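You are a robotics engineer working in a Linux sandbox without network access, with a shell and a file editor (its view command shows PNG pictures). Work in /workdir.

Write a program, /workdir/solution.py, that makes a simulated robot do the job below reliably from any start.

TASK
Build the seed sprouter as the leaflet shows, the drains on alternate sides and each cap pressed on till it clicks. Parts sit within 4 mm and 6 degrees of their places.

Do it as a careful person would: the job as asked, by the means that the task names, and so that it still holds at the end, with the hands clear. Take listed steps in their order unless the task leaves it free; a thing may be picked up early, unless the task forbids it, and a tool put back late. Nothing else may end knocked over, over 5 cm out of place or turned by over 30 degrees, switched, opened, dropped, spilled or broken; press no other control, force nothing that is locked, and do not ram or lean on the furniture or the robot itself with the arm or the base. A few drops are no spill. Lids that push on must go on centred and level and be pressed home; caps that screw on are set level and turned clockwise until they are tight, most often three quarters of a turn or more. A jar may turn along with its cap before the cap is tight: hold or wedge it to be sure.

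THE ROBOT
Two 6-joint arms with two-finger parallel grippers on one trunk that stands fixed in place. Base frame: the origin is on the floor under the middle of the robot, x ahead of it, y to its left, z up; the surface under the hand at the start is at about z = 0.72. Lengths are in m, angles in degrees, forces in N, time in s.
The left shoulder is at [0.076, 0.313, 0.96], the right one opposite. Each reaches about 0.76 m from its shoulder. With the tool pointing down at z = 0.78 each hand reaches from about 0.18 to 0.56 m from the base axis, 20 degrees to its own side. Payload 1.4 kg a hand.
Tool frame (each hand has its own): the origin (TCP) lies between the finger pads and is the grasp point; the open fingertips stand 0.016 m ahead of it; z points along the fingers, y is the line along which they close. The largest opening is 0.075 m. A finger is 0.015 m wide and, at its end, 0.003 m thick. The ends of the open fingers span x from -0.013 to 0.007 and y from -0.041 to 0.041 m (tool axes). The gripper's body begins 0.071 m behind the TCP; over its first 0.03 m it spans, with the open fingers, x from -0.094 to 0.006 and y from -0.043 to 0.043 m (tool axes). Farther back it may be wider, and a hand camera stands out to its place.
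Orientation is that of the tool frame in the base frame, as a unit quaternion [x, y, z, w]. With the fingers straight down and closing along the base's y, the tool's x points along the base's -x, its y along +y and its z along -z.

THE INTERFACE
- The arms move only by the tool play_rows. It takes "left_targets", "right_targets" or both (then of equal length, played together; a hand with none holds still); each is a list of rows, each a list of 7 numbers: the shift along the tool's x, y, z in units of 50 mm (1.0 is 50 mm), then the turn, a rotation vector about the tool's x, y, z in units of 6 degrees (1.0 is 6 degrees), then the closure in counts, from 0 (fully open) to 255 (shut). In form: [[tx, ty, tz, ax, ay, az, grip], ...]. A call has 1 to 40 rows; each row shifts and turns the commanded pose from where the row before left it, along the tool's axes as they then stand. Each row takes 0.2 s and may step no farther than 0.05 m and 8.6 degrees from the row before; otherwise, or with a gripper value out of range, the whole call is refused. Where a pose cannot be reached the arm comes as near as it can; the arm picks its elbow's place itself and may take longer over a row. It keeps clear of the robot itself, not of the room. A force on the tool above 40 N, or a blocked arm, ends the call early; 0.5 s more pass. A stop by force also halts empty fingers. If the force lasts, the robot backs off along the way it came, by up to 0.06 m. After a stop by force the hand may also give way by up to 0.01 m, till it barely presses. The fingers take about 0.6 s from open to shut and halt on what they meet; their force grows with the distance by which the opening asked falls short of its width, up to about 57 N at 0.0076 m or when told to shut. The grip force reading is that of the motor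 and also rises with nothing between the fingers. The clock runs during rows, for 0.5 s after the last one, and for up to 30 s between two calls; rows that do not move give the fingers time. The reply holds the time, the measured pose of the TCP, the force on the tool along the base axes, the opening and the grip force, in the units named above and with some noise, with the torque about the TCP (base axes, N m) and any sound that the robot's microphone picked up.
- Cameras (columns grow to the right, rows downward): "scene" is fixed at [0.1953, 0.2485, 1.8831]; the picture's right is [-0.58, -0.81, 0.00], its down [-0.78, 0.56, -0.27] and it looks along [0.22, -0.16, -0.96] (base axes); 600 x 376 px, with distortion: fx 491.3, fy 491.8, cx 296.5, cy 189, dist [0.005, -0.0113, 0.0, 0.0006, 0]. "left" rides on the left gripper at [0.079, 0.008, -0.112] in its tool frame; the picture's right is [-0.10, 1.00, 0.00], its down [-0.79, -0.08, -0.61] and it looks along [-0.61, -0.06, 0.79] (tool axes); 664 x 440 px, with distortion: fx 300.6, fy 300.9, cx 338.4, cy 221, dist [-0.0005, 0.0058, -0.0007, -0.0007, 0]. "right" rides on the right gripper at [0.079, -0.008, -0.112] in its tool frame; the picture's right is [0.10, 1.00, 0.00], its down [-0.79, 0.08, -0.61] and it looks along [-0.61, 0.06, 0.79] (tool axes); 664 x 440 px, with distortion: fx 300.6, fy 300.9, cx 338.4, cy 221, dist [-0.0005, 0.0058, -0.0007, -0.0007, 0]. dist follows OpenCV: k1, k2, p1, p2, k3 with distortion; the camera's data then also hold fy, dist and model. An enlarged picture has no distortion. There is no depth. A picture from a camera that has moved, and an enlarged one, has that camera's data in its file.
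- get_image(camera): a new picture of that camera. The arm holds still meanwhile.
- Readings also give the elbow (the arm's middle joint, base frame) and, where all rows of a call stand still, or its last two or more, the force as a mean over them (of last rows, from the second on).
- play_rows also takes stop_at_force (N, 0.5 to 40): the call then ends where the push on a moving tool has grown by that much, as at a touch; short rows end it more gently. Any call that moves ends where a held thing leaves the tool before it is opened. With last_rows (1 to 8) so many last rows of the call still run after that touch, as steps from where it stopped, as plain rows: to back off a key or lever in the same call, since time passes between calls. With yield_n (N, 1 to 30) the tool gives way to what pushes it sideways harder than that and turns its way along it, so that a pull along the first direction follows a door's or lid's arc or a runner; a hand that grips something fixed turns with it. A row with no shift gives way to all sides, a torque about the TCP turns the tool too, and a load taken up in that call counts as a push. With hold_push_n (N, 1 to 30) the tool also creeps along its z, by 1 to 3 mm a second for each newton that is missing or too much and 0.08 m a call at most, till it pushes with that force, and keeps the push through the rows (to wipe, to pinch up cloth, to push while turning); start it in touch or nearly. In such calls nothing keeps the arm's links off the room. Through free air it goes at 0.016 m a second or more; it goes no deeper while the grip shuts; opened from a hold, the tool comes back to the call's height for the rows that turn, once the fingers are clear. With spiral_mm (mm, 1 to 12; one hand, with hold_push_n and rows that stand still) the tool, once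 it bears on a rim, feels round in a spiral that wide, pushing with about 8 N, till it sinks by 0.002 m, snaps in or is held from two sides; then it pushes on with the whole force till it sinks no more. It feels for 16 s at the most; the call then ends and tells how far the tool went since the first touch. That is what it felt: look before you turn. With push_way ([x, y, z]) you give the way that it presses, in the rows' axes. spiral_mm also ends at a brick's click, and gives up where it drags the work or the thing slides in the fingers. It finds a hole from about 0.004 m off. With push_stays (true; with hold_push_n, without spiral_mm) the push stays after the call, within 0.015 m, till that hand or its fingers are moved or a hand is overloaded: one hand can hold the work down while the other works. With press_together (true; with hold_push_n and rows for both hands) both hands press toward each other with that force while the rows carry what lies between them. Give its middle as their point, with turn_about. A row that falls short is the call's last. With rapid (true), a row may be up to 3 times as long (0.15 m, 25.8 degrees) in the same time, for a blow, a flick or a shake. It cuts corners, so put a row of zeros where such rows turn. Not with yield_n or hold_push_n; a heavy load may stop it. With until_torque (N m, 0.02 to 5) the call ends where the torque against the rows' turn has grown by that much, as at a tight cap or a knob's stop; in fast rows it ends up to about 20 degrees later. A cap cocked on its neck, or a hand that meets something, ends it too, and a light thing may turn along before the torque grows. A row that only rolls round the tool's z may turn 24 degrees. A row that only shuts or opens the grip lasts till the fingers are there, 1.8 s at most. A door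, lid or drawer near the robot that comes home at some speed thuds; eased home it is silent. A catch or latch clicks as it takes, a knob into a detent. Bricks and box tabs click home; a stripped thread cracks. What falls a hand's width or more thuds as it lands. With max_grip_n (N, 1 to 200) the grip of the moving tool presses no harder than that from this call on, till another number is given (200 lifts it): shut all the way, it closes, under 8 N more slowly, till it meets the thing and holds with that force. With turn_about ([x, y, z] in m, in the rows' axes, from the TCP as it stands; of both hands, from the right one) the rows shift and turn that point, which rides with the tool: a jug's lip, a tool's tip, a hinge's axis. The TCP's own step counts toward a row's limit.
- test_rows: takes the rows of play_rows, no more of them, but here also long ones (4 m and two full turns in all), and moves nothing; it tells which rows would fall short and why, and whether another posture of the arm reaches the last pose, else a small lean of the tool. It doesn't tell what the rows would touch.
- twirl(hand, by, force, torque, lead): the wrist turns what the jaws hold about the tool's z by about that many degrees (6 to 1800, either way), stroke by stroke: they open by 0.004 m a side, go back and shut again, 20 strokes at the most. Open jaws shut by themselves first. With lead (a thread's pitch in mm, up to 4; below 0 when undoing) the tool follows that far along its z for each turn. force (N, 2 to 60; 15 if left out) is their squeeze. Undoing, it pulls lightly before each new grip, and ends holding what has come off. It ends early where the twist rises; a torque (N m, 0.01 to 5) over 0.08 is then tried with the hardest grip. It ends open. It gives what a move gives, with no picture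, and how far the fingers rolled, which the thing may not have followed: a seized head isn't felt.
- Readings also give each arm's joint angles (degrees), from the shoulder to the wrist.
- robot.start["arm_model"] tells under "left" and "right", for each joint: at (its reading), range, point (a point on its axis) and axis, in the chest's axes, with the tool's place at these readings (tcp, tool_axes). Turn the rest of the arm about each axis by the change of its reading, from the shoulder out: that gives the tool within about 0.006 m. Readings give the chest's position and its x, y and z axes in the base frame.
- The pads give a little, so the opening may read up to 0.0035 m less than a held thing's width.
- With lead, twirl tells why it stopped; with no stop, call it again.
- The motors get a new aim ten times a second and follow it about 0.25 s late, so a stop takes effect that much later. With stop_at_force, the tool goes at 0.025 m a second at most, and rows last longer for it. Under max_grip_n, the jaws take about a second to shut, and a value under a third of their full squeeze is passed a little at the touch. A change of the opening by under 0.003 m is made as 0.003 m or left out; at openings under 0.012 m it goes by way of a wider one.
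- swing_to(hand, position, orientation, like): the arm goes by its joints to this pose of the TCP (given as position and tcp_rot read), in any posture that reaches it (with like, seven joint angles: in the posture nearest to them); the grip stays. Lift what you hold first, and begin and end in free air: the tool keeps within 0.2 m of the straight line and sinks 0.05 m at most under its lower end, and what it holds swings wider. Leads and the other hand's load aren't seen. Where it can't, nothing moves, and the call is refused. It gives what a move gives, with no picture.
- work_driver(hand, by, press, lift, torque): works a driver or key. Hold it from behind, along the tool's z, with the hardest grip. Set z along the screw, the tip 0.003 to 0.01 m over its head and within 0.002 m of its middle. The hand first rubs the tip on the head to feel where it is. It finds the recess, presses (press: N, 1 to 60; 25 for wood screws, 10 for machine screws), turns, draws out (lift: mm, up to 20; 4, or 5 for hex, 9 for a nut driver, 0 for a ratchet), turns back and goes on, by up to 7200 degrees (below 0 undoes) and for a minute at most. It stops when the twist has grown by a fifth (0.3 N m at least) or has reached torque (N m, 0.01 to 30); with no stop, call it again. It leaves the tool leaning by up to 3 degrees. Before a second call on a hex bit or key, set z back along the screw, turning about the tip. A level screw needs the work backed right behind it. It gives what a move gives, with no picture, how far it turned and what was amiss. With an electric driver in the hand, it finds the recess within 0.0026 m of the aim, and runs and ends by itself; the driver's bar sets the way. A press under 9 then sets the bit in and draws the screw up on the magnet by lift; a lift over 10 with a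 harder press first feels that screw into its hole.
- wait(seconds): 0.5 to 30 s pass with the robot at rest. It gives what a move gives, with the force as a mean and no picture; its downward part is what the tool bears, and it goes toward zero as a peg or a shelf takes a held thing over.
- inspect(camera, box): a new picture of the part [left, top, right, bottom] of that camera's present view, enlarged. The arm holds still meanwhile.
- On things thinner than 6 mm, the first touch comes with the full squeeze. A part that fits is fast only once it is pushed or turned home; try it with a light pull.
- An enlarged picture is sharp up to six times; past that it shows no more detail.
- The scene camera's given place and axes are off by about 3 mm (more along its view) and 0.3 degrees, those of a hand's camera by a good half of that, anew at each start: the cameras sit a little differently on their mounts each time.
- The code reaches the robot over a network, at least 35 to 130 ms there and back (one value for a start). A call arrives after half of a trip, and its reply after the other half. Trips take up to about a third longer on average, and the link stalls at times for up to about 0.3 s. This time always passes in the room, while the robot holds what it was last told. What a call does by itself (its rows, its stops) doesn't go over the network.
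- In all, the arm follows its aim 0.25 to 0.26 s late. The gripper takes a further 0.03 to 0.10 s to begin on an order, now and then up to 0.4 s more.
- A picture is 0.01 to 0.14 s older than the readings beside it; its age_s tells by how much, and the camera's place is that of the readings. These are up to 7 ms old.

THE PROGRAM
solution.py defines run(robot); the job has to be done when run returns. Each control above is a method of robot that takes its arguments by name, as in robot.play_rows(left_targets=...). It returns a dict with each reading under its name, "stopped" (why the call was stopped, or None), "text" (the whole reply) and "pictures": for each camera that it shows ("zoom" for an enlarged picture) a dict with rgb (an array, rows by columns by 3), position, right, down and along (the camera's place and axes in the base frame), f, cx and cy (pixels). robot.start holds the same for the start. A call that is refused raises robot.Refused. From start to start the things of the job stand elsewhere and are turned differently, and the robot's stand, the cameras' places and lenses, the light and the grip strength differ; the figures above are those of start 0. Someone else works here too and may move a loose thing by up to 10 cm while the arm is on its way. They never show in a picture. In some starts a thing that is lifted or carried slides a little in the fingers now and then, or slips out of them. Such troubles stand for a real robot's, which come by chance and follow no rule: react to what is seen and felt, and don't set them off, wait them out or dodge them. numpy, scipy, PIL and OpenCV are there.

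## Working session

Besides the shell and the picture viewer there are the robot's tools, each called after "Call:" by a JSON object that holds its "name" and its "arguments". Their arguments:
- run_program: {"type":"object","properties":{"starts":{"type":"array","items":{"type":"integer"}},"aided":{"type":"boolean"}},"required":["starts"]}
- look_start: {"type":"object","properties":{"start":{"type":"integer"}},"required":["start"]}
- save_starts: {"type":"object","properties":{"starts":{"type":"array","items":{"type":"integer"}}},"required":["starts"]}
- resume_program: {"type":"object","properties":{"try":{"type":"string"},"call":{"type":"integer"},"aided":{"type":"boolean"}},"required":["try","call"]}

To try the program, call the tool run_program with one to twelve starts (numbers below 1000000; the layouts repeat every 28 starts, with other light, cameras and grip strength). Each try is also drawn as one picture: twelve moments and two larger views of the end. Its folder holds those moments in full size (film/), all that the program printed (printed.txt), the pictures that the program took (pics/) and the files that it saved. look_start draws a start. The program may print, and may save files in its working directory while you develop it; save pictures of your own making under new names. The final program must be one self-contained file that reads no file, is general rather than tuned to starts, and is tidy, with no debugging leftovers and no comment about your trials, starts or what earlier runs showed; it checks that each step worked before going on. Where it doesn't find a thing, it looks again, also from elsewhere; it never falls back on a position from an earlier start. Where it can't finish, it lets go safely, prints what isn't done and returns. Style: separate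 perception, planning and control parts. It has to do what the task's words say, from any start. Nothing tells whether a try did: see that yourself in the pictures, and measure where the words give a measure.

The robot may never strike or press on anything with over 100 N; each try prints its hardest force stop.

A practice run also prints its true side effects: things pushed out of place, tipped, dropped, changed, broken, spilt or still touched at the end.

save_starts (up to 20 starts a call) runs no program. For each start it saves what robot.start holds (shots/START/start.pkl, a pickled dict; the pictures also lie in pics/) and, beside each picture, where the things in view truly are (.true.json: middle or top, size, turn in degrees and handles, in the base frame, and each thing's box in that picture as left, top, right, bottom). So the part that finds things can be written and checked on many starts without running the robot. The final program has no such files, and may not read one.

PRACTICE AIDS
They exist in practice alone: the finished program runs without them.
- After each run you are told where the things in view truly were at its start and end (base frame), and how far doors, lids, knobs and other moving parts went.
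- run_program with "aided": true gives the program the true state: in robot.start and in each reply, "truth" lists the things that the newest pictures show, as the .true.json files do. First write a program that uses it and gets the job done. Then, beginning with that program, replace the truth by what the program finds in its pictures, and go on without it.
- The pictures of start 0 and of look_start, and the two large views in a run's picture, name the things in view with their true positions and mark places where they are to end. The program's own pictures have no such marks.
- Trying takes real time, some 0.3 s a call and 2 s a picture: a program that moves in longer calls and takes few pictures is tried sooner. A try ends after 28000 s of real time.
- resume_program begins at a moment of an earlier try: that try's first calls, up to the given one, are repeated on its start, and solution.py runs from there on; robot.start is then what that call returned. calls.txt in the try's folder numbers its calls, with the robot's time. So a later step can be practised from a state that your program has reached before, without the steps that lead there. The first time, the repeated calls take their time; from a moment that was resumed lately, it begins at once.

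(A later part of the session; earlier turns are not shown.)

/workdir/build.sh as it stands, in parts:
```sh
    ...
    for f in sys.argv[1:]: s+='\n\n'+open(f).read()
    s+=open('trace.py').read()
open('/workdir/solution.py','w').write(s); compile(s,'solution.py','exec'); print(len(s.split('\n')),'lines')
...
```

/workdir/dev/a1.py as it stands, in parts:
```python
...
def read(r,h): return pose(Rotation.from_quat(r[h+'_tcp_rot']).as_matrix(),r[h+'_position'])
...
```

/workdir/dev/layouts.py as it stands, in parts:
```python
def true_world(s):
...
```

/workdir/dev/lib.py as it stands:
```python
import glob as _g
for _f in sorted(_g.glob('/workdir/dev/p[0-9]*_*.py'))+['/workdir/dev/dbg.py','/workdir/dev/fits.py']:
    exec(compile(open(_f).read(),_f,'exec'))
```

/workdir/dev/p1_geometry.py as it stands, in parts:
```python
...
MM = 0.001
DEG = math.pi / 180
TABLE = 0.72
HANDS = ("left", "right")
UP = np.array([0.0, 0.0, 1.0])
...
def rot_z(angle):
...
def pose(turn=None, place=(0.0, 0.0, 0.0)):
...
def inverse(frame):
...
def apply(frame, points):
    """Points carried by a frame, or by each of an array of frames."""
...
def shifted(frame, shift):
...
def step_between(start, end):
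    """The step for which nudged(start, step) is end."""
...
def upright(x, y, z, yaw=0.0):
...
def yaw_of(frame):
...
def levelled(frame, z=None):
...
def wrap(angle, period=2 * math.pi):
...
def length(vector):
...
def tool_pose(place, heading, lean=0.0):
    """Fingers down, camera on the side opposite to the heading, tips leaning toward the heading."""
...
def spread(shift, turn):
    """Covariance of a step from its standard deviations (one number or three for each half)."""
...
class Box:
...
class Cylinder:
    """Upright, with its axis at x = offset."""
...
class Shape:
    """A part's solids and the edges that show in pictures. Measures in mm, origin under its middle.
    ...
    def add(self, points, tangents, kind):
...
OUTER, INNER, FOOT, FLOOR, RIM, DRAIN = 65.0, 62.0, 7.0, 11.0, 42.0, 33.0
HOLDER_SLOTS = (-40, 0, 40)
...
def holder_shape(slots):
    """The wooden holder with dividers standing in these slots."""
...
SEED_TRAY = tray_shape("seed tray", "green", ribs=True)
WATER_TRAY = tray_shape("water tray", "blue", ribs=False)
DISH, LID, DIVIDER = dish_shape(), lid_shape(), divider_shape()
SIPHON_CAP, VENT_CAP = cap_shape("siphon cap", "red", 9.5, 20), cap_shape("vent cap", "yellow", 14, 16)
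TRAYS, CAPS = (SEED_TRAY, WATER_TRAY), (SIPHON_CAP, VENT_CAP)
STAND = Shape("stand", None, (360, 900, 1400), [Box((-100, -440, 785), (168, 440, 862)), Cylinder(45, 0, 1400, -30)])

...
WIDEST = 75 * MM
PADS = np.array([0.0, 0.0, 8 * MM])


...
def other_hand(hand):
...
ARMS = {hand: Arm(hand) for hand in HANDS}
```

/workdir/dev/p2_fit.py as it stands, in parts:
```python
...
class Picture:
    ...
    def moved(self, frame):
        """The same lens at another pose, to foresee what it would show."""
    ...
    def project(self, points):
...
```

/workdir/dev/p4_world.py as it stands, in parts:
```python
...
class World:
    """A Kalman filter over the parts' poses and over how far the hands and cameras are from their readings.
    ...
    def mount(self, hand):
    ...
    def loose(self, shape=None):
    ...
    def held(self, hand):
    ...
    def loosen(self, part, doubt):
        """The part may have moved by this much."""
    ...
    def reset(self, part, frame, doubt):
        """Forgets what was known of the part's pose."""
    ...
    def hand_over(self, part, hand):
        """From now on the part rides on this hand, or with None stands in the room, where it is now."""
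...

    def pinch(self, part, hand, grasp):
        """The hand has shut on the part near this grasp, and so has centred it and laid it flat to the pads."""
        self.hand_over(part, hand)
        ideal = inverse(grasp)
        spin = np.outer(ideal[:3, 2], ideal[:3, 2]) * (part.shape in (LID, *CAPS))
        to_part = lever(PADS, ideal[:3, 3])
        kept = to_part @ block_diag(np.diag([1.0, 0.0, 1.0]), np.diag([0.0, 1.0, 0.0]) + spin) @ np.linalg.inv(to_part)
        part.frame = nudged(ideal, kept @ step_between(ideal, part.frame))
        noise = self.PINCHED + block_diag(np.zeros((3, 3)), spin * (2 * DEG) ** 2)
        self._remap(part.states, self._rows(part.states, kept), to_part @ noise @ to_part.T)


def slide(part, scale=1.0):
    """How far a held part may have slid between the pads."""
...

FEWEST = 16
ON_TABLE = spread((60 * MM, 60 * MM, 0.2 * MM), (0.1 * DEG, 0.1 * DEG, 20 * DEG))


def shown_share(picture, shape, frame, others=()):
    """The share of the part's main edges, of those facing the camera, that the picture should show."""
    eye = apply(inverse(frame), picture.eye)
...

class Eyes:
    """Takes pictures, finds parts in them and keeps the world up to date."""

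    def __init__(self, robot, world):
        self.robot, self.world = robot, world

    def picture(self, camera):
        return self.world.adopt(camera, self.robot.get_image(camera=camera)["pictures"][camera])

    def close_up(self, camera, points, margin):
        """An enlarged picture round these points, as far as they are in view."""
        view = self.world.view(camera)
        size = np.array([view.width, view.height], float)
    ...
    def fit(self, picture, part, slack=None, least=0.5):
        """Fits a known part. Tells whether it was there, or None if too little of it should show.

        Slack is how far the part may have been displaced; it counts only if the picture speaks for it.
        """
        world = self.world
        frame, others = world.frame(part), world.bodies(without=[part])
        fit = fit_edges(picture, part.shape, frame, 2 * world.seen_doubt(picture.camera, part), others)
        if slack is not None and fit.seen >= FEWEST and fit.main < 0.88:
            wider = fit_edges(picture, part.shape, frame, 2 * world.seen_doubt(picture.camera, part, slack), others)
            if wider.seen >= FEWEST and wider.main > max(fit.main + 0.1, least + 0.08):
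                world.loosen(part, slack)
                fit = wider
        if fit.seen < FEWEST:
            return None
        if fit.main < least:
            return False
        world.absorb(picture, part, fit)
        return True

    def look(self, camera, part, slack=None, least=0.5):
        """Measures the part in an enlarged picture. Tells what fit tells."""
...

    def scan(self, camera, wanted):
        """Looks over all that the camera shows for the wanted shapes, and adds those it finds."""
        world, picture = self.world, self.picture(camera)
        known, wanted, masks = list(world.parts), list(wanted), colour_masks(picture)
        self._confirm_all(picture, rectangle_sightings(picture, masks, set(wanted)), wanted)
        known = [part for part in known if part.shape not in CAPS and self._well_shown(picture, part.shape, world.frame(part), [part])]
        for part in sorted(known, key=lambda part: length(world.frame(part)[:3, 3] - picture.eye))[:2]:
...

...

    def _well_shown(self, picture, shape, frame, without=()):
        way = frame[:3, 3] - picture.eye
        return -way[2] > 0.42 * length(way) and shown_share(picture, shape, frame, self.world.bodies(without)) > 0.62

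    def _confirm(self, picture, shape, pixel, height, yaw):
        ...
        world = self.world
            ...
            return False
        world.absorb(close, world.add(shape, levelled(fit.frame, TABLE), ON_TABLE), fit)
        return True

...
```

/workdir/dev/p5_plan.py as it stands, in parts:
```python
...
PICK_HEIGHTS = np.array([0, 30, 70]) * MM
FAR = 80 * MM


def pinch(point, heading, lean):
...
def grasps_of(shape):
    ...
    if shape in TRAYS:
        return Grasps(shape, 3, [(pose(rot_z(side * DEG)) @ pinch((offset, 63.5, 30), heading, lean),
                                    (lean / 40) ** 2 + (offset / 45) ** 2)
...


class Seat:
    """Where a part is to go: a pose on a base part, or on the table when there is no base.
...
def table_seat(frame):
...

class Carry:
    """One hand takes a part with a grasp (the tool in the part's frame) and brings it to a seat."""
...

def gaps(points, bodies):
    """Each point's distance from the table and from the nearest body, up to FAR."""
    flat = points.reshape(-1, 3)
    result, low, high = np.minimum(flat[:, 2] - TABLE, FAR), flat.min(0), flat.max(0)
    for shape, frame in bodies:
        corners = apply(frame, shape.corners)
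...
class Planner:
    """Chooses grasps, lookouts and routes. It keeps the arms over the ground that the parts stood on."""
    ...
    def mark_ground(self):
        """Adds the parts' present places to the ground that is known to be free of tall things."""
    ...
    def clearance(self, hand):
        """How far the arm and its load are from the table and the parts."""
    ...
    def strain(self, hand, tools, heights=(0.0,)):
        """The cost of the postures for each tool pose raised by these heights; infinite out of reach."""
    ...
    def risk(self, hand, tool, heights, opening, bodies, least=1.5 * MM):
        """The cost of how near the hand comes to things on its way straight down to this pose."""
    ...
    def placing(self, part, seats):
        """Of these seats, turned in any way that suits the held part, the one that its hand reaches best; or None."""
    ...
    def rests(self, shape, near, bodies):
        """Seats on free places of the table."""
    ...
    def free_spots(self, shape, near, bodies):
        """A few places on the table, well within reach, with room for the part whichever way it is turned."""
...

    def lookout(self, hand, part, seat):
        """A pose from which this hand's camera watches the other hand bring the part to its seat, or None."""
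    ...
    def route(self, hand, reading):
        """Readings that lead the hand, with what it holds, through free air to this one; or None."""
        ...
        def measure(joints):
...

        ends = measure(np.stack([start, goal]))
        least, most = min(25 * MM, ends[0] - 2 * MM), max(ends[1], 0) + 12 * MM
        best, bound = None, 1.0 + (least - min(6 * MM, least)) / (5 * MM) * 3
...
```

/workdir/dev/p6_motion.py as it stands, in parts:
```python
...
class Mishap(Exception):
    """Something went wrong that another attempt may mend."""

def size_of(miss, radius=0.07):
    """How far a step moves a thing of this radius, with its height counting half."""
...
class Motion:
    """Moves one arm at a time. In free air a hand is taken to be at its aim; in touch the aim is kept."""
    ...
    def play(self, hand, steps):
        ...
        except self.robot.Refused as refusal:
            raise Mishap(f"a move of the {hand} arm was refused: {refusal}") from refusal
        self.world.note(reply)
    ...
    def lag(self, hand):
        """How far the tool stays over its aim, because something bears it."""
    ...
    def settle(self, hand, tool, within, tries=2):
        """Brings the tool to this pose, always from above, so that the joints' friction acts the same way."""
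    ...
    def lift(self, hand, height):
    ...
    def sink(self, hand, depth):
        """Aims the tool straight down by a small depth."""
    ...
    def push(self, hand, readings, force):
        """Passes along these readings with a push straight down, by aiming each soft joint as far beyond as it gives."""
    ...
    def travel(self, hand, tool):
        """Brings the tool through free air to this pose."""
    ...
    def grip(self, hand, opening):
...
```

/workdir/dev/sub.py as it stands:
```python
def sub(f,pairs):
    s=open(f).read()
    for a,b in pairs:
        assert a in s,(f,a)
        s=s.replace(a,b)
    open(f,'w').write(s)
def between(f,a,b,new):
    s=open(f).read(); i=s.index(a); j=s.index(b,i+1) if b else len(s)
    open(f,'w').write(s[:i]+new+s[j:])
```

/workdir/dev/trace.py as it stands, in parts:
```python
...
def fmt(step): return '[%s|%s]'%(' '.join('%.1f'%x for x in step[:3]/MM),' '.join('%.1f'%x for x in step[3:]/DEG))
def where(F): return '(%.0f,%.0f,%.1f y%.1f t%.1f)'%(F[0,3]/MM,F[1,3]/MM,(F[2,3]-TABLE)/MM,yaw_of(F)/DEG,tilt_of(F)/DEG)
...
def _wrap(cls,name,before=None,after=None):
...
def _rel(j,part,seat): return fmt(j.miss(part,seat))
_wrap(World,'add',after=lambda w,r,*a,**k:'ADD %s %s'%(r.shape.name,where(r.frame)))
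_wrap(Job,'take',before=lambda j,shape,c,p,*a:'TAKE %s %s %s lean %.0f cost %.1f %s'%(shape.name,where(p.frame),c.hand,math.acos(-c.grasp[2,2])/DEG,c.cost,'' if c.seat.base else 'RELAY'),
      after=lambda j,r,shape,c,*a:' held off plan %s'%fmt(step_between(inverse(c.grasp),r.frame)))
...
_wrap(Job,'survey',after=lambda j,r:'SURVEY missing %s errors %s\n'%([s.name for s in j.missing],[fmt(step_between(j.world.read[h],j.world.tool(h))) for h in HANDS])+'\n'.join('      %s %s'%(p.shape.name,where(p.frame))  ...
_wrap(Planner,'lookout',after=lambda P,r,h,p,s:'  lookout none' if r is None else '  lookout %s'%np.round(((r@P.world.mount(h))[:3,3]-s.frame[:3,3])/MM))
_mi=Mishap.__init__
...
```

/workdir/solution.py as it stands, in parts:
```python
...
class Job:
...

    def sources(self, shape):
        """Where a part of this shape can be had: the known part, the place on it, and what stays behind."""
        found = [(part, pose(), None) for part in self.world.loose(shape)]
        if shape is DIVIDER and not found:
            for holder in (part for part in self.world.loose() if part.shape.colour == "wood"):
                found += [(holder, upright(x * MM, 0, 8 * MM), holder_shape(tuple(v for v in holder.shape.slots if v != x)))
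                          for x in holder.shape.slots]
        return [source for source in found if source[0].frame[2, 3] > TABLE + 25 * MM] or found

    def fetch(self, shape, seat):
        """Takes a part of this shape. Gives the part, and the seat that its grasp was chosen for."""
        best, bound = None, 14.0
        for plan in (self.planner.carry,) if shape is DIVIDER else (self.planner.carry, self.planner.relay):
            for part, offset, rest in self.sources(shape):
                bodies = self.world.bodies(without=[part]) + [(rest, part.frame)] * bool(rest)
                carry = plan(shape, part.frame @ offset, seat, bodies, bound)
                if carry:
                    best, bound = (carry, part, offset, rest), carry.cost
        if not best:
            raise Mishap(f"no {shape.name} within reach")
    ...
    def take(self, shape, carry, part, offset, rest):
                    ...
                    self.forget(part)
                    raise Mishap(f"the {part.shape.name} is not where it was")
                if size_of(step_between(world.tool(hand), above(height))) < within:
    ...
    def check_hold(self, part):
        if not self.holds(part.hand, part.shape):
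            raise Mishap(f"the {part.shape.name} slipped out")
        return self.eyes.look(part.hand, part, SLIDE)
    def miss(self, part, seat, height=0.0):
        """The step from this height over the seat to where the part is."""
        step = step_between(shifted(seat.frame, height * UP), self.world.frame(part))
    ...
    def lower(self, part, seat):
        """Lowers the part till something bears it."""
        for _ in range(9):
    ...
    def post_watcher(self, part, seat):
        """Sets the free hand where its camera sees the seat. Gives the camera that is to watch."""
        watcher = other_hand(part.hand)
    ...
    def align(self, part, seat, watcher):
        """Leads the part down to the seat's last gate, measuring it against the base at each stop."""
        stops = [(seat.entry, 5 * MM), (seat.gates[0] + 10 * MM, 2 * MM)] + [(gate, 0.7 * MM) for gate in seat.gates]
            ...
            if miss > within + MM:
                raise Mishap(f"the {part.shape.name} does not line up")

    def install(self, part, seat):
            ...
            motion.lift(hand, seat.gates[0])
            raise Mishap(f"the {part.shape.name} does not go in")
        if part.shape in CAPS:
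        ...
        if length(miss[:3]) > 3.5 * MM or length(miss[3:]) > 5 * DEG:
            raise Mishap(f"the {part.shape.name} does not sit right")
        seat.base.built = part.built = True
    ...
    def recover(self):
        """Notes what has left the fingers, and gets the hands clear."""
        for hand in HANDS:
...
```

```bash
cd /workdir/dev && python3 - <<'P'
from sub import *
sub('p4_world.py',[('(part.shape in (LID, *CAPS))','(part.shape is LID)'),
('world.add(shape, levelled(fit.frame, TABLE), ON_TABLE), fit)','world.add(shape, levelled(fit.frame, TABLE), on_table(shape, 60 * MM, 20 * DEG)), fit)'),
('''ON_TABLE = spread((60 * MM, 60 * MM, 0.2 * MM), (0.1 * DEG, 0.1 * DEG, 20 * DEG))
''','''

def on_table(shape, shift, turn):
    """The doubt about a part that stands level, if it may be shifted and turned by this much."""
    return spread((shift, shift, 0.15 * MM), (0.1 * DEG, 0.1 * DEG, turn if shape.period else 0.1 * DEG))


def nudge(part):
    """How far a standing part may have been pushed."""
    return on_table(part.shape, 3 * MM, 2 * DEG)
'''),
('''

FEWEST = 16


def on_table''','''

def on_table'''),
('class Eyes:\n    """Takes pictures, finds parts in them and keeps the world up to date."""\n','class Eyes:\n    """Takes pictures, finds parts in them and keeps the world up to date."""\n\n    FEWEST = 16\n'),
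('>= FEWEST','>= self.FEWEST'),('< FEWEST','< self.FEWEST')])
sub('p1_geometry.py',[('STAND = Shape(','TOWER = Shape("finished sprouter", None, (130, 130, 206), [Box((-OUTER, -OUTER, 0), (OUTER, OUTER, 190)), Cylinder(16, 0, 206)])\nSTAND = Shape(')])
s=open('p5_plan.py').read().replace('def pinch(','def pads_at(').replace('@ pinch(','@ pads_at(').replace('(pinch(','(pads_at('); open('p5_plan.py','w').write(s)
sub('p5_plan.py',[('''    def lookout(self, hand, part, seat):''','''    def within_reach(self, shape, frame, bodies):
        """Whether a hand could take a part that stands there, among these bodies."""
        grasps = grasps_of(shape)
        picks = (frame @ grasps.tools).reshape(-1, 4, 4)
        bodies = bodies + [(shape, frame)]
        for hand in HANDS:
            strains = self.strain(hand, picks, PICK_HEIGHTS)
            if any(self.risk(hand, picks[index], PICK_HEIGHTS, grasps.approach, bodies) < 3
                   for index in np.argsort(strains)[:np.isfinite(strains).sum()]):
                return True
        return False

    def rescue(self, part, later):
        """The best carry of the part to a place on the table where the later bodies won't bar it, or None."""
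        bodies, best = self.world.bodies(without=[part]), None
        for rest in self.rests(part.shape, part.frame[:3, 3], bodies):
            if self.within_reach(part.shape, rest.frame, later):
                best = self.carry(part.shape, part.frame, rest, bodies, best.cost if best else DEAREST) or best
        return best

    def drag(self, part, later):
        """The best way to draw the lid within reach with a fingertip, as a carry; or None."""
        bodies, best, bound = self.world.bodies(without=[part]), None, DEAREST
        outline = apply(part.frame, part.shape.points)
        for hand, aside, distance in itertools.product(HANDS, (0, -25, 25, -50, 50), (50 * MM, 80 * MM)):
            bearing = math.atan2(*(part.frame[:3, 3] - ARMS[hand].base)[1::-1])
            way = -rot_z(bearing + aside * DEG)[:, 0]
            end = shifted(part.frame, distance * way)
            room = gaps(outline + np.linspace(0.2, 1.1, 10)[:, None, None] * distance * way + 2 * MM * UP, bodies, table=False).min()
            for lean in (20, 30, 38, 45, 50, 55):
                tool = tool_pose(part.frame[:3, 3] + 48 * MM * way + FLOOR * MM * UP, bearing, lean * DEG) @ pose(None, -FINGERTIP)
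                cost = self.strain(hand, tool, PICK_HEIGHTS) + (lean / 45) ** 2 + (aside / 40) ** 2 + 4 * math.exp(-room / (10 * MM))
                if room > 4 * MM and cost < bound and self.within_reach(part.shape, end, later):
                    cost += max(self.risk(hand, shifted(tool, share * distance * way), PICK_HEIGHTS, 0.0, bodies) for share in (0, 1))
                    if cost < bound:
                        best, bound = Carry(cost, hand, inverse(part.frame) @ tool, table_seat(end)), cost
        return best

    def lookout(self, hand, part, seat):'''),
('FAR = 80 * MM\n','FAR = 80 * MM\nDEAREST = 14.0\n'),
('''def gaps(points, bodies):
    """Each point's distance from the table and from the nearest body, up to FAR."""
    flat = points.reshape(-1, 3)
    result, low, high = np.minimum(flat[:, 2] - TABLE, FAR), flat.min(0), flat.max(0)
''','''def gaps(points, bodies, table=True):
    """Each point's distance from the nearest body or the table, up to FAR."""
    flat = points.reshape(-1, 3)
    result, low, high = np.minimum(flat[:, 2] - TABLE + FAR * (not table), FAR), flat.min(0), flat.max(0)
'''),
('''        ends = measure(np.stack([start, goal]))
''','''        if measure(goal[None])[0] < 0:
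            return None
        ends = measure(np.stack([start, goal]))
''')])
sub('p1_geometry.py',[('PADS = np.array([0.0, 0.0, 8 * MM])\n','PADS, FINGERTIP = np.array([0, 0, 8]) * MM, np.array([6, 0, 16]) * MM\n')])
P
cat > p7_job.py <<'P'
# Poses to look from: swing toward the arm's own side, distance from its axis, height and lean.
VIEWPOINTS = {"left": ((-42, 0.25, 1.0, 3), (-12, 0.23, 1.01, 0), (22, 0.22, 1.01, 0), (14, 0.40, 1.0, 15), (-12, 0.42, 1.0, 15),
                       (-35, 0.42, 1.0, 15)),
              "right": ((-5, 0.23, 1.01, 0), (-40, 0.25, 1.0, 3), (-28, 0.42, 1.0, 15), (0, 0.42, 1.0, 15))}
PARKED = (10, 0.23, 0.99, 10)
KIT = [DISH, SEED_TRAY, SEED_TRAY, SEED_TRAY, WATER_TRAY, LID, holder_shape(HOLDER_SLOTS), VENT_CAP] + [SIPHON_CAP] * 4


def viewpoint(hand, swing, distance, z, lean):
    heading = ARMS[hand].side * swing * DEG
    return tool_pose(np.r_[ARMS[hand].base[:2] + distance * rot_z(heading)[:2, 0], z], heading, lean * DEG)


class Scout:
    """Moves the cameras about to find the kit's parts, and to find them again when they are gone."""

    def __init__(self, world, eyes, planner, motion):
        self.world, self.eyes, self.planner, self.motion = world, eyes, planner, motion
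        self.missing = list(KIT)
        self.last_loss = np.array([0.5, 0.0, TABLE])
        self.dice = np.random.default_rng(0)

    def park(self, hand):
        self.motion.travel(hand, viewpoint(hand, *PARKED))

    def scan(self, camera):
        count = len(self.world.parts)
        self.eyes.scan(camera, self.missing)
        for part in self.world.parts[count:]:
            self.missing.remove(part.shape)
        self.planner.mark_ground()

    def scan_from(self, hand, view):
        try:
            self.park(other_hand(hand))
            self.motion.grip(hand, 0.0)
            self.motion.travel(hand, viewpoint(hand, *view))
        except Mishap as mishap:
            print(mishap)
        self.scan(hand)

    def survey(self):
        """Looks over the whole table, and ties the scene camera to what was found."""
        for hand in HANDS:
            self.motion.grip(hand, 0.0)
        for hand in HANDS:
            for view in VIEWPOINTS[hand]:
                self.scan_from(hand, view)
        self.park("right")
        for part in self.world.parts:
            if part.shape in (DISH, *TRAYS):
                self.eyes.look("scene", part)

    def search(self):
        """Looks for what is missing: from where the cameras are, from the viewpoints, and from near them."""
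        def remoteness(choice):
            camera = self.world.lens[choice[0]].moved(viewpoint(choice[0], *choice[1]) @ self.world.mount(choice[0]))
            return length(camera.project(self.last_loss) - camera.centre) + 1000 * length(camera.eye - self.last_loss)

        for camera in HANDS + ("scene",):
            if self.missing:
                self.scan(camera)
        choices = sorted(((hand, view) for hand in HANDS for view in VIEWPOINTS[hand] if not self.world.held(hand)), key=remoteness)
        choices += [(hand, view + self.dice.uniform(-1, 1, 4) * (14, 0.04, 0.0, 6)) for hand, view in choices]
        for hand, view in choices:
            if self.missing:
                self.scan_from(hand, view)
        if self.missing:
            self.scan("scene")

    def forget(self, part):
        self.last_loss = self.world.frame(part)[:3, 3]
        self.world.parts.remove(part)
        self.missing.append(part.shape)

    def check_around(self, hand, place, without):
        """Makes sure that the loose parts near a place, where the hand is about to go down, are still where they were."""
        for part in self.world.loose():
            if part is not without and length((part.frame[:3, 3] - place)[:2]) < 0.17 + part.shape.size[1] / 2:
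                there = None
                for camera in (hand, "scene", other_hand(hand)):
                    if not there and self.eyes.in_view(camera, part):
                        there = bool(self.eyes.look(camera, part, nudge(part)))
                if there is False:
                    self.forget(part)
                    raise Moved(f"the {part.shape.name} has been moved")


class Handler:
    """Takes, drags, sets down and fits single parts, and checks each move in pictures."""

    def __init__(self, world, eyes, planner, motion, scout):
        self.world, self.eyes, self.planner, self.motion, self.scout = world, eyes, planner, motion, scout
        self.wary = True

    def approach(self, part, hand, grasp, heights):
        """Comes down to the grasp by these heights, measuring the part at each."""
        def above(height):
            return shifted(part.frame @ grasp, height * UP)

        self.motion.travel(hand, above(heights[0]))
        for height in heights:
            within = 1.5 * MM + 0.07 * height
            for _ in range(3):
                self.motion.settle(hand, above(height), within)
                if self.eyes.look(hand, part, nudge(part), 0.62 if height == heights[0] else 0.5) is False:
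                    self.scout.forget(part)
                    raise Moved(f"the {part.shape.name} is not where it was")
                if size_of(step_between(self.world.tool(hand), above(height))) < within:
                    break
            if height == heights[0] and self.wary:
                self.scout.check_around(hand, above(0.0)[:3, 3], part)

    def take(self, source, carry):
        """Takes the part that the source offers, and gives it."""
        world, motion, hand, grasps = self.world, self.motion, carry.hand, grasps_of(source.shape)
        self.scout.park(other_hand(hand))
        motion.grip(hand, grasps.approach)
        self.approach(source.part, hand, source.offset @ carry.grasp, PICK_HEIGHTS[::-1])
        motion.grip(hand, 0.0)
        if not self.holds(hand, source.shape):
            motion.grip(hand, grasps.approach)
            raise Mishap(f"the fingers missed the {source.shape.name}")
        part = source.part
        if source.rest:
            part.shape, part = source.rest, world.add(source.shape, source.frame, spread(MM, DEG))
        world.pinch(part, hand, carry.grasp)
        motion.lift(hand, PICK_HEIGHTS[-1])
        self.check_hold(part)
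        return part

    def drag(self, part, carry):
        """Draws the part over the table with the tips of the shut fingers."""
        motion, hand = self.motion, carry.hand
        self.scout.park(other_hand(hand))
        motion.grip(hand, 0.0)
        self.approach(part, hand, carry.grasp, (PICK_HEIGHTS[-1], 25 * MM, 6 * MM))
        for _ in range(7):
            if motion.lag(hand) < 1.5 * MM:
                motion.sink(hand, 2.5 * MM)
        start = self.world.read[hand]
        motion.push(hand, [start], 5.0)
        motion.push(hand, [shifted(start, share * (carry.seat.frame - part.frame)[:3, 3]) for share in np.linspace(0, 1.1, 6)], 5.0)
        motion.lift(hand, PICK_HEIGHTS[-1])
        self.scout.forget(part)

    def holds(self, hand, shape):
        opening = self.world.opening[hand]
        return opening > 0.8 * MM and abs(opening - grasps_of(shape).width) < 3.6 * MM

    def see_held(self, camera, part):
        """Measures a held part, which may have slid a little or far. Tells what a look tells."""
        if not self.holds(part.hand, part.shape):
            raise Mishap(f"the {part.shape.name} slipped out")
        seen = self.eyes.look(camera, part, slide(part))
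        return self.eyes.look(camera, part, slide(part, 2.5)) if seen is False else seen

    def check_hold(self, part):
        return self.see_held(part.hand, part)

    def miss(self, part, seat, height=0.0):
        """The step from this height over the seat to where the part is."""
        step = step_between(shifted(seat.frame, height * UP), self.world.frame(part))
        step[5] *= bool(part.shape.period)
        return step

    def proud(self, part, seat):
        """How far the highest corner of the part stands over where it should be."""
        return (apply(self.world.frame(part), part.shape.corners) - apply(seat.frame, part.shape.corners))[:, 2].max()

    def bring(self, part, seat, height, within):
        self.motion.settle(part.hand, shifted(seat.frame, height * UP) @ inverse(part.frame), within)

    def lower(self, part, seat):
        """Lowers the part till something bears it."""
        for _ in range(10):
            left = self.miss(part, seat)[2]
            if left < -5 * MM or self.motion.lag(part.hand) > (1.2 * MM if left < 2 * MM else 5 * MM):
                break
            self.motion.sink(part.hand, min(7 * MM, max(left + 0.5 * MM, 2 * MM)))

    def press(self, hand):
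        """Presses straight down, harder and harder, till a click is heard or the push is as hard as a cap can need."""
        line = self.world.read[hand]
        for force in np.arange(6.0, 35.0, 3.5):
            line = shifted(line, (self.world.read[hand] - line)[2, 3] * UP)
            if not self.motion.clicked and self.world.force[hand][2] < 31:
                self.motion.push(hand, [line], force)
        self.motion.push(hand, [line], 0.0)

    def let_go(self, part, seat):
        hand = part.hand
        self.world.hand_over(part, None)
        self.motion.grip(hand, grasps_of(part.shape).release)
        self.world.loosen(part, spread(MM, DEG))
        self.motion.lift(hand, seat.heights[-1])

    def set_down(self, part, seat):
        hand = part.hand
        self.scout.park(other_hand(hand))
        self.motion.travel(hand, shifted(seat.frame, seat.entry * UP) @ inverse(part.frame))
        self.check_hold(part)
        if self.wary:
            self.scout.check_around(hand, seat.frame[:3, 3], part)
        self.bring(part, seat, seat.gates[0], 1.5 * MM)
        self.lower(part, seat)
        self.let_go(part, seat)
        self.world.reset(part, levelled(part.frame, TABLE), nudge(part))
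        if self.eyes.look(hand, part) is False:
            self.scout.forget(part)

    def post_watcher(self, part, seat):
        """Sets the free hand where its camera sees the seat. Gives the camera that is to watch."""
        watcher = other_hand(part.hand)
        lookout = self.planner.lookout(watcher, part, seat)
        if lookout is None:
            self.scout.park(watcher)
            return "scene"
        self.motion.grip(watcher, 0.0)
        self.motion.travel(watcher, lookout)
        return watcher

    def align(self, part, seat, watcher):
        """Leads the part down to the seat's last gate, measuring it against the base at each stop."""
        stops = [(seat.entry, 5 * MM), (seat.gates[0] + 10 * MM, 2 * MM)] + [(gate, 0.7 * MM) for gate in seat.gates]
        for height, within in stops:
            for _ in range(4):
                self.bring(part, seat, height, 0.7 * within)
                self.eyes.look(part.hand, seat.base, nudge(seat.base))
                if self.see_held(watcher, part) is False and watcher in HANDS:
                    self.world.loosen(part, slide(part))
                    raise Mishap(f"the {part.shape.name} is not seen in the fingers as expected")
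                miss = size_of(self.miss(part, seat, height), part.shape.size[1] / 2)
                if miss < within:
                    break
            if miss > within + MM:
                raise Mishap(f"the {part.shape.name} does not line up")

    def install(self, part, seat):
        """Fits the held part onto its seat, and checks that it sits there."""
        motion, eyes, hand, base = self.motion, self.eyes, part.hand, seat.base
        watcher = self.post_watcher(part, seat)
        if eyes.look(watcher, base, nudge(base)) is False and watcher in HANDS:
            raise Mishap(f"the {base.shape.name} is not where it was")
        motion.travel(hand, shifted(seat.frame, seat.entry * UP) @ inverse(part.frame))
        self.check_hold(part)
        self.align(part, seat, watcher)
        motion.clicked = False
        self.lower(part, seat)
        eyes.look(hand, base, nudge(base))
        self.see_held(watcher, part)
        if self.proud(part, seat) > 4 * MM and not motion.clicked:
            motion.lift(hand, seat.gates[0])
            self.world.loosen(part, slide(part, 0.4))
            raise Mishap(f"the {part.shape.name} does not go in")
        if part.shape in CAPS:
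            self.press(hand)
        self.let_go(part, seat)
        for camera in (watcher, hand):
            eyes.look(camera, base, nudge(base))
        if part.shape in CAPS and motion.clicked:
            self.world.reset(part, seat.frame, spread(0.5 * MM, 0.5 * DEG))
        else:
            self.check_seating(part, seat, (watcher, hand))

    def check_seating(self, part, seat, cameras):
        for slack in (spread(2 * MM, 2 * DEG), spread(7 * MM, 7 * DEG)):
            if any([self.eyes.look(camera, part, slack) for camera in cameras]):
                break
        else:
            self.scout.forget(part)
            raise Mishap(f"the {part.shape.name} is not on its seat")
        if part.shape in CAPS:
            raise Mishap(f"the {part.shape.name} has not clicked")
        miss = self.miss(part, seat)
        if length(miss[:2]) > 2.8 * MM or self.proud(part, seat) > 3 * MM or length(miss[3:]) > 4.5 * DEG:
            raise Mishap(f"the {part.shape.name} does not sit right")


# The leaflet's steps: the part, and for a tray the side of its drain (degrees from straight ahead).
LEAFLET = [(SEED_TRAY, -90), (DIVIDER, None), (SIPHON_CAP, None), (SEED_TRAY, 90), (DIVIDER, None), (SIPHON_CAP, None),
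           (SEED_TRAY, -90), (DIVIDER, None), (SIPHON_CAP, None), (WATER_TRAY, 90), (SIPHON_CAP, None),
           (LID, None), (VENT_CAP, None)]


class Job:
    """Works through the leaflet, with several attempts at each step."""

    ATTEMPTS = 9

    def __init__(self, robot):
        self.world = World(robot.start)
        self.eyes, self.planner = Eyes(robot, self.world), Planner(self.world)
        self.motion = Motion(robot, self.world, self.planner)
        self.scout = Scout(self.world, self.eyes, self.planner, self.motion)
        self.handler = Handler(self.world, self.eyes, self.planner, self.motion, self.scout)
        self.stack = []

    def load(self):
        return next((part for part in self.world.parts if part.hand), None)

    def top(self):
        """The part that the next one goes on."""
        if not self.stack and not self.world.loose(DISH):
            raise Mishap("the dish is not found")
        return (self.stack or self.world.loose(DISH))[-1]

    def clear_way(self, part):
        """Brings the part nearer, if it is out of reach or would be once the sprouter has grown."""
        later = [(TOWER, levelled(self.top().frame, TABLE))]
        if part.shape in (DISH, DIVIDER) or part.shape.colour == "wood" or self.planner.within_reach(part.shape, part.frame, later):
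            return
        carry = self.planner.rescue(part, later)
        if carry:
            self.handler.set_down(self.handler.take(Source(part), carry), carry.seat)
        elif part.shape is LID and (carry := self.planner.drag(part, later)):
            self.handler.drag(part, carry)
            self.scout.search()

    def attempt(self, shape, side):
        """Brings a step of the leaflet nearer to its end. Tells whether it is done."""
        self.scout.search()
        if not self.load():
            for part in self.world.loose():
                if part in self.world.parts:
                    self.clear_way(part)
        part, seat = self.load(), seat_on(self.top(), shape, side)
        if not part:
            source, carry = self.planner.fetch(shape, seat)
            if not carry:
                raise Mishap(f"no {shape.name} is within reach")
            part, seat = self.handler.take(source, carry), carry.seat
        seat = self.planner.placing(part, [seat]) if part.shape is shape else None
        if seat and seat.base:
            self.handler.install(part, seat)
            seat.base.built = part.built = True
            self.stack += [part] * (shape in (LID, *TRAYS))
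            return True
        self.put_away(part, seat)
        return False

    def put_away(self, part, seat=None):
        """Sets the held part down on the table."""
        seat = seat or self.planner.placing(part, self.planner.rests(part.shape, self.world.frame(part)[:3, 3], self.world.bodies([part])))
        if not seat:
            raise Mishap(f"there is no free place for the {part.shape.name}")
        self.handler.set_down(part, seat)

    def recover(self):
        """Notes what has left the fingers, and gets the hands clear."""
        for hand in HANDS:
            part = self.world.held(hand)
            if part and not self.handler.holds(hand, part.shape):
                self.scout.forget(part)
            if self.planner.clearance(hand) < 15 * MM:
                self.motion.lift(hand, 55 * MM)

    def persist(self, action, attempts):
        """Repeats an action, recovering from mishaps, till it tells that it is done. Tells whether it did."""
        troubled = False
        for count in range(attempts):
            self.handler.wary = count < attempts // 2
            try:
                if troubled:
                    self.recover()
                troubled = False
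                if action():
                    return True
            except Mishap as mishap:
                print(mishap)
                troubled = True
        return False

    def finish(self):
        """Sets down what is still held, and takes both hands away."""
        if self.load():
            self.put_away(self.load())
        for hand in HANDS:
            self.scout.park(hand)
        return True

    def run(self):
        self.persist(lambda: self.scout.survey() or True, 2)
        for index, (shape, side) in enumerate(LEAFLET):
            if not self.persist(lambda: self.attempt(shape, side), self.ATTEMPTS):
                print("Not done:", ", ".join(shape.name for shape, _ in LEAFLET[index:]))
                break
        else:
            print("The sprouter is built.")
        self.persist(lambda: self.recover() or self.finish(), 3)


def run(robot):
    Job(robot).run()
P
python3 - <<'P'
from sub import *
sub('p6_motion.py',[('''def size_of(''','''class Moved(Mishap):
    """A part is not where it was last seen."""


def size_of(''')])
sub('p7_job.py',[('raise Moved(','raise Mishap(')])
sub('p6_motion.py',[('''class Moved(Mishap):
    """A part is not where it was last seen."""


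''','')])
sub('p5_plan.py',[('''class Carry:''','''def seat_on(base, shape, side):
    """The seat of a shape on this base. For a tray, side is the bearing of its drain in degrees."""
    if shape is DIVIDER:
        return Seat(base, upright(0, 0, FLOOR * MM), [35 * MM, 25.5 * MM], 60 * MM)
    if shape is SIPHON_CAP:
        return Seat(base, upright(DRAIN * MM, 0, FLOOR * MM), [16 * MM], 55 * MM)
    if shape is VENT_CAP:
        return Seat(base, upright(0, 0, 30 * MM), [13.5 * MM], 38 * MM)
    turn = 0 if side is None else 90 * round(wrap(side * DEG - yaw_of(base.frame)) / (90 * DEG))
    return Seat(base, upright(0, 0, base.shape.size[2] - FOOT * MM, turn * DEG), [11 * MM], 35 * MM)


class Source:
    """Where a part can be had: a loose part itself, or a divider in a slot of the holder, which then stays behind."""

    def __init__(self, part, slot=None):
        self.part, self.shape, self.offset, self.rest = part, part.shape, pose(), None
        if slot is not None:
            self.shape, self.offset = DIVIDER, upright(slot * MM, 0, 8 * MM)
            self.rest = holder_shape(tuple(other for other in part.shape.slots if other != slot))

    @property
    def frame(self):
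        return self.part.frame @ self.offset


class Carry:'''),
('''    def within_reach(self''','''    def sources(self, shape):
        """Where a part of this shape can be had. One that was left badly seated on the stack comes first."""
        found = [Source(part) for part in self.world.loose(shape)]
        if shape is DIVIDER and not found:
            found = [Source(part, slot) for part in self.world.loose() if part.shape.colour == "wood" for slot in part.shape.slots]
        return [source for source in found if source.frame[2, 3] > TABLE + 25 * MM] or found

    def fetch(self, shape, seat):
        """The best source for the seat, and the carry that takes the part there or to a halfway rest; or twice None."""
        best, bound = (None, None), DEAREST
        for plan in (self.carry,) if shape is DIVIDER else (self.carry, self.relay):
            for source in self.sources(shape):
                bodies = self.world.bodies(without=[source.part]) + [(source.rest, source.part.frame)] * bool(source.rest)
                carry = plan(shape, source.frame, seat, bodies, bound)
                if carry:
                    best, bound = (source, carry), carry.cost
        return best

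    def within_reach(self''')])
sub('p4_world.py',[('''    def scan(self, camera, wanted):''','''    def in_view(self, camera, part):
        """Whether the camera should see enough of a standing part to tell if it is there."""
        return self._well_shown(self.world.view(camera), part.shape, part.frame, [part], 0.4)

    def scan(self, camera, wanted):'''),
('''    def _well_shown(self, picture, shape, frame, without=()):''','''    def _well_shown(self, picture, shape, frame, without=(), share=0.62):'''),
('self.world.bodies(without)) > 0.62','self.world.bodies(without)) > share')])
between('trace.py',"_wrap(Job,'take'","_wrap(Planner,'lookout'",'''_wrap(Handler,'take',before=lambda j,s,c:'TAKE %s %s %s lean %.0f cost %.1f %s'%(s.shape.name,where(s.frame),c.hand,math.acos(-c.grasp[2,2])/DEG,c.cost,'' if c.seat.base else 'RELAY'),
      after=lambda j,r,s,c:' held off plan %s'%fmt(step_between(inverse(c.grasp),r.frame)))
_wrap(Handler,'drag',before=lambda j,p,c:'DRAG %s %s %s lean %.0f cost %.1f to %s'%(p.shape.name,where(p.frame),c.hand,math.acos(-c.grasp[2,2])/DEG,c.cost,where(c.seat.frame)))
_wrap(Handler,'install',before=lambda j,p,s:'INSTALL %s on %s'%(p.shape.name,where(s.base.frame)),after=lambda j,r,p,s:'DONE %s rel %s at %s'%(p.shape.name,_rel(j,p,s),where(p.frame)))
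_wrap(Handler,'bring',before=lambda j,p,s,h,*a,**k:'  bring to %.1f from %s'%(h/MM,_rel(j,p,s)))
_wrap(Handler,'lower',before=lambda j,p,s:'  LOWER from %s in hand %s'%(_rel(j,p,s),where(p.frame)),after=lambda j,r,p,s:'  lowered %s lag %.1f'%(_rel(j,p,s),j.motion.lag(p.hand)/MM))
_wrap(Handler,'press',after=lambda j,r,h:'  PRESSED clicked %s'%(j.motion.clicked))
_wrap(Handler,'let_go',before=lambda j,p,s,*a,**k:'  let go at %s'%_rel(j,p,s))
_wrap(Motion,'push',after=lambda m,r,h,R,f:'  pushed %.1f F %s drift %s'%(f,m.world.force[h],fmt(step_between(R[-1],m.world.read[h]))))
_wrap(World,'loosen',before=lambda w,p,d:'     loosen %s %.1f'%(p.shape.name,math.sqrt(np.diag(d)[:3].max())/MM))
_wrap(Scout,'survey',after=lambda j,r:'SURVEY missing %s errors %s\\n'%([s.name for s in j.missing],[fmt(step_between(j.world.read[h],j.world.tool(h))) for h in HANDS])+'\\n'.join('      %s %s'%(p.shape.name,where(p.frame)) for p in j.world.parts))
''')
P
cat > t4.py <<'P'
from lib import *
exec(open('layouts.py').read())
def put(w,h,T): w.read[h]=T
REST={h:viewpoint(h,*PARKED) for h in HANDS}
for s in map(int,sys.argv[1:]):
    t0=time.time()
    w=true_world(s); P=Planner(w); P.mark_ground(); top=w.loose(DISH)[0]; top.built=True
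    for h in HANDS: put(w,h,REST[h]); w.opening[h]=0.0
    out=[]; later=[(TOWER,top.frame)]
    for sh,side in LEAFLET:
        for p in w.loose():
            if p.shape.colour!='wood' and not P.within_reach(p.shape,p.frame,later):
                c=P.rescue(p,later); tag='rescue'
                if not c and p.shape is LID: c=P.drag(p,later); tag='drag'
                out.append('[%s %s %s]'%(tag,p.shape.name,c and '%s%.1f/%d'%(c.hand[0],c.cost,round(math.acos(-c.grasp[2,2])/DEG))))
                if c: p.frame=c.seat.frame
        seat=seat_on(top,sh,side); src,c=P.fetch(sh,seat); tag=''
        if not c: out.append('FAIL '+sh.name); continue
        p=src.part
        if src.rest: p.shape=src.rest; p=w.add(sh,src.frame,spread(MM,DEG))
        if c.seat.base is None:
            p.frame=c.seat.frame; c2=P.carry(sh,p.frame,seat,w.bodies([p])); tag='R%.1f/%d:'%(c.cost,round(math.acos(-c.grasp[2,2])/DEG)); c=c2
        h=c.hand; o=other_hand(h); lean=math.acos(-c.grasp[2,2])/DEG
        w.opening[h]=grasps_of(sh).approach
        T=shifted(p.frame@c.grasp,0.07*UP); r1=P.route(h,T); put(w,h,T)
        p.hand=h; p.frame=inverse(c.grasp); w.opening[h]=grasps_of(sh).width
        L=P.lookout(o,p,c.seat); r2=0
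        if L is not None: r2=P.route(o,L); put(w,o,L)
        T=shifted(c.seat.frame@c.grasp,c.seat.entry*UP); r3=P.route(h,T); put(w,h,shifted(c.seat.frame@c.grasp,c.seat.heights[-1]*UP))
        p.hand=None; p.frame=c.seat.frame; p.built=True
        r4=P.route(o,REST[o]); put(w,o,REST[o]); w.opening[h]=0; r5=P.route(h,REST[h]); put(w,h,REST[h])
        if sh in (LID,*TRAYS): top=p
        out.append('%s%s%s%.1f/%d'%(tag,sh.name[:2],h[0].upper(),c.cost,round(lean))+(' NOLOOK' if L is None else '')+''.join(' NOROUTE%d'%i for i,r in enumerate((r1,r2,r3,r4,r5)) if r is None))
    print(s,' '.join(out),'%.0fs'%(time.time()-t0),flush=True)
P
(python3 t4.py 0 1 2 3 4 5 6 > ../tmp/o1 2>&1 & python3 t4.py 7 8 9 10 11 12 13 > ../tmp/o2 2>&1; wait); cat ../tmp/o1 ../tmp/o2
```

```text
0 seL1.3/0 diR1.5/20 siL1.7/0 seL1.2/10 diR1.5/20 siL1.6/0 seL2.3/30 diR1.9/20 siL2.2/20 R5.1/0:waL1.4/20 siL4.2/30 liR3.0/30 veL2.8/20 32s
1 seL1.0/0 diR1.5/20 siL2.0/0 seL1.2/10 diR1.5/20 siL2.4/20 seL1.1/10 diR3.0/20 siL2.8/30 R5.1/0:waL1.1/10 siL4.9/45 liR3.6/45 veL2.8/20 33s
2 seL1.1/0 diR1.2/10 siL1.9/10 seL1.5/10 diR1.4/20 siL1.7/10 seL1.8/20 diR2.4/20 siL2.2/20 waR2.4/38 siL3.4/30 liR2.4/20 veL4.9/38 27s
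3 seL1.8/10 diL2.6/38 NOLOOK siL1.7/10 seL2.6/30 diL3.0/45 siL1.7/10 R7.1/45:seL1.6/10 diR3.4/45 siL2.8/30 R4.9/0:waL1.3/10 siL4.3/0 liR3.5/45 veL3.5/30 37s
4 seL1.2/10 diR1.2/10 siL2.2/20 seL1.2/10 diR1.3/10 siL2.3/20 seL2.3/38 diR3.7/10 siL3.8/38 waR2.8/0 siL4.2/38 liR2.9/30 veL4.2/30 35s
5 [drag lid r2.1/55] seL1.0/0 diR2.5/38 siL1.7/10 seL1.1/10 diR2.8/38 siL1.7/10 seL1.5/20 diR3.1/45 siL4.1/45 R4.9/0:waL1.3/10 siL5.2/49 liR3.9/55 veL3.6/30 30s
6 seL1.0/0 diR1.2/10 siL2.2/20 seL1.3/10 diR1.5/20 siL3.7/20 seL1.5/10 diR4.1/20 siL4.5/45 R5.2/0:waR1.4/10 siL5.0/38 liR3.1/30 veL3.0/20 39s
7 seL1.2/0 FAIL divider siL1.7/10 seL1.6/10 FAIL divider siL2.2/20 seL2.2/20 FAIL divider siL2.2/20 R4.9/0:waL1.3/10 siL3.7/38 liR3.8/55 veL5.2/49 19s
8 seL1.0/0 diR1.2/10 siL1.9/10 seL1.4/0 diR1.2/10 siL3.0/30 seL1.5/10 diR1.5/20 siL3.9/38 waR2.0/20 siL8.6/55 liR2.9/30 veL3.0/20 26s
9 seL1.1/10 FAIL divider siL2.2/20 seL4.6/30 FAIL divider siL1.9/10 seL3.2/38 FAIL divider siL4.1/45 waR3.4/0 siL4.7/38 liR2.6/20 veL5.0/38 31s
10 seL1.1/10 diR1.1/0 siR1.6/0 seL2.0/10 diR1.1/10 siR2.3/0 seL2.8/38 diR1.9/20 siL3.4/38 waR2.4/30 siL5.0/45 liR2.9/30 veL3.5/30 34s
11 seL1.0/0 diR1.5/20 siL2.2/20 seL1.4/0 diR1.5/20 siL2.2/0 seL3.4/0 diR1.9/20 siL3.6/38 waR1.7/20 siL4.4/38 liR3.0/30 veL2.9/20 29s
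12 seL1.0/0 diR2.5/38 siL2.8/30 seL1.3/20 diR2.8/38 siL3.6/38 seL1.5/20 diR3.1/45 siL3.7/38 R4.9/0:waL1.3/10 siL4.9/49 liR3.5/45 veL2.9/20 33s
13 [rescue seed tray None] seL3.6/0 [rescue seed tray None] diR2.5/38 [rescue seed tray None] siL2.5/20 [rescue seed tray None] seL1.9/30 [rescue seed tray None] diR2.6/38 [rescue seed tray None] siL2.2/20 [rescue seed tray None] FAIL seed tray [rescue seed tray None] diR3.4/38 [rescue seed tray None] siL3.5/0 [rescue seed tray None] waL4.7/45 [rescue seed tray None] siL4.7/38 [rescue seed tray None] liR3.6/38 [rescue seed tray None] veL3.5/30 36s
```

```bash
cd /workdir/dev && cat layouts.py; cat > t5.py <<'P'
from lib import *
exec(open('layouts.py').read())
w=true_world(13); P=Planner(w); P.mark_ground()
for h in HANDS: w.read[h]=viewpoint(h,*PARKED)
for p in w.parts: print(p.shape.name,np.round(p.frame[:2,3],3),round(yaw_of(p.frame)/DEG))
top=w.loose(DISH)[0]; later=[(TOWER,top.frame)]
for p in w.loose(SEED_TRAY):
    if not P.within_reach(p.shape,p.frame,later):
        b=w.bodies([p]); print('blocked',p.frame[:2,3],P.free_spots(p.shape,p.frame[:3,3],b))
        g=grasps_of(p.shape); picks=(p.frame@g.tools).reshape(-1,4,4)
        for h in HANDS:
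            st=P.strain(h,picks,PICK_HEIGHTS)
            print(h,[(int(i),round(float(st[i]),1),round(P.risk(h,picks[i],PICK_HEIGHTS,g.approach,b+[(p.shape,p.frame)]),1),round(P.risk(h,picks[i],PICK_HEIGHTS,g.approach,later+[(p.shape,p.frame)]),1)) for i in np.argsort(st)[:np.isfinite(st).sum()]])
P
python3 t5.py
```

```text
def true_world(s):
    st=pickle.load(open(f'/workdir/shots/{s}/start.pkl','rb')); w=World(st); th={}
    for f in glob.glob(f'/workdir/shots/{s}/pics/*.true.json'):
        for t in json.load(open(f))['things']: th[t['name'],tuple(t['centre'])]=t
    for t in th.values():
        if t['name'] in SHAPES and t['name']!='white tray divider': w.add(SHAPES[t['name']],truth_pose(t),spread(MM,DEG))
    if not w.loose(DISH): w.add(DISH,upright(.472,.1,TABLE,-90*DEG),spread(MM,DEG))
    return w
seed tray [0.708 0.043] 170
seed tray [0.339 0.292] 133
seed tray [0.362 0.499] 135
water tray [ 0.464 -0.11 ] -13
lid [ 0.651 -0.155] 110
siphon cap [0.577 0.409] 56
siphon cap [0.649 0.44 ] -22
siphon cap [0.476 0.155] 64
siphon cap [0.581 0.287] -150
vent cap [0.557 0.211] 79
drip dish [0.522 0.05 ] -90
divider holder [ 0.414 -0.297] -67
blocked [0.708 0.043] [array([0.32 , 0.02 , 0.735]), array([ 0.28 , -0.08 ,  0.735]), array([ 0.28 , -0.18 ,  0.735])]
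left [(125, 0.0, inf, inf), (131, 1.3, inf, inf)]
right []
```

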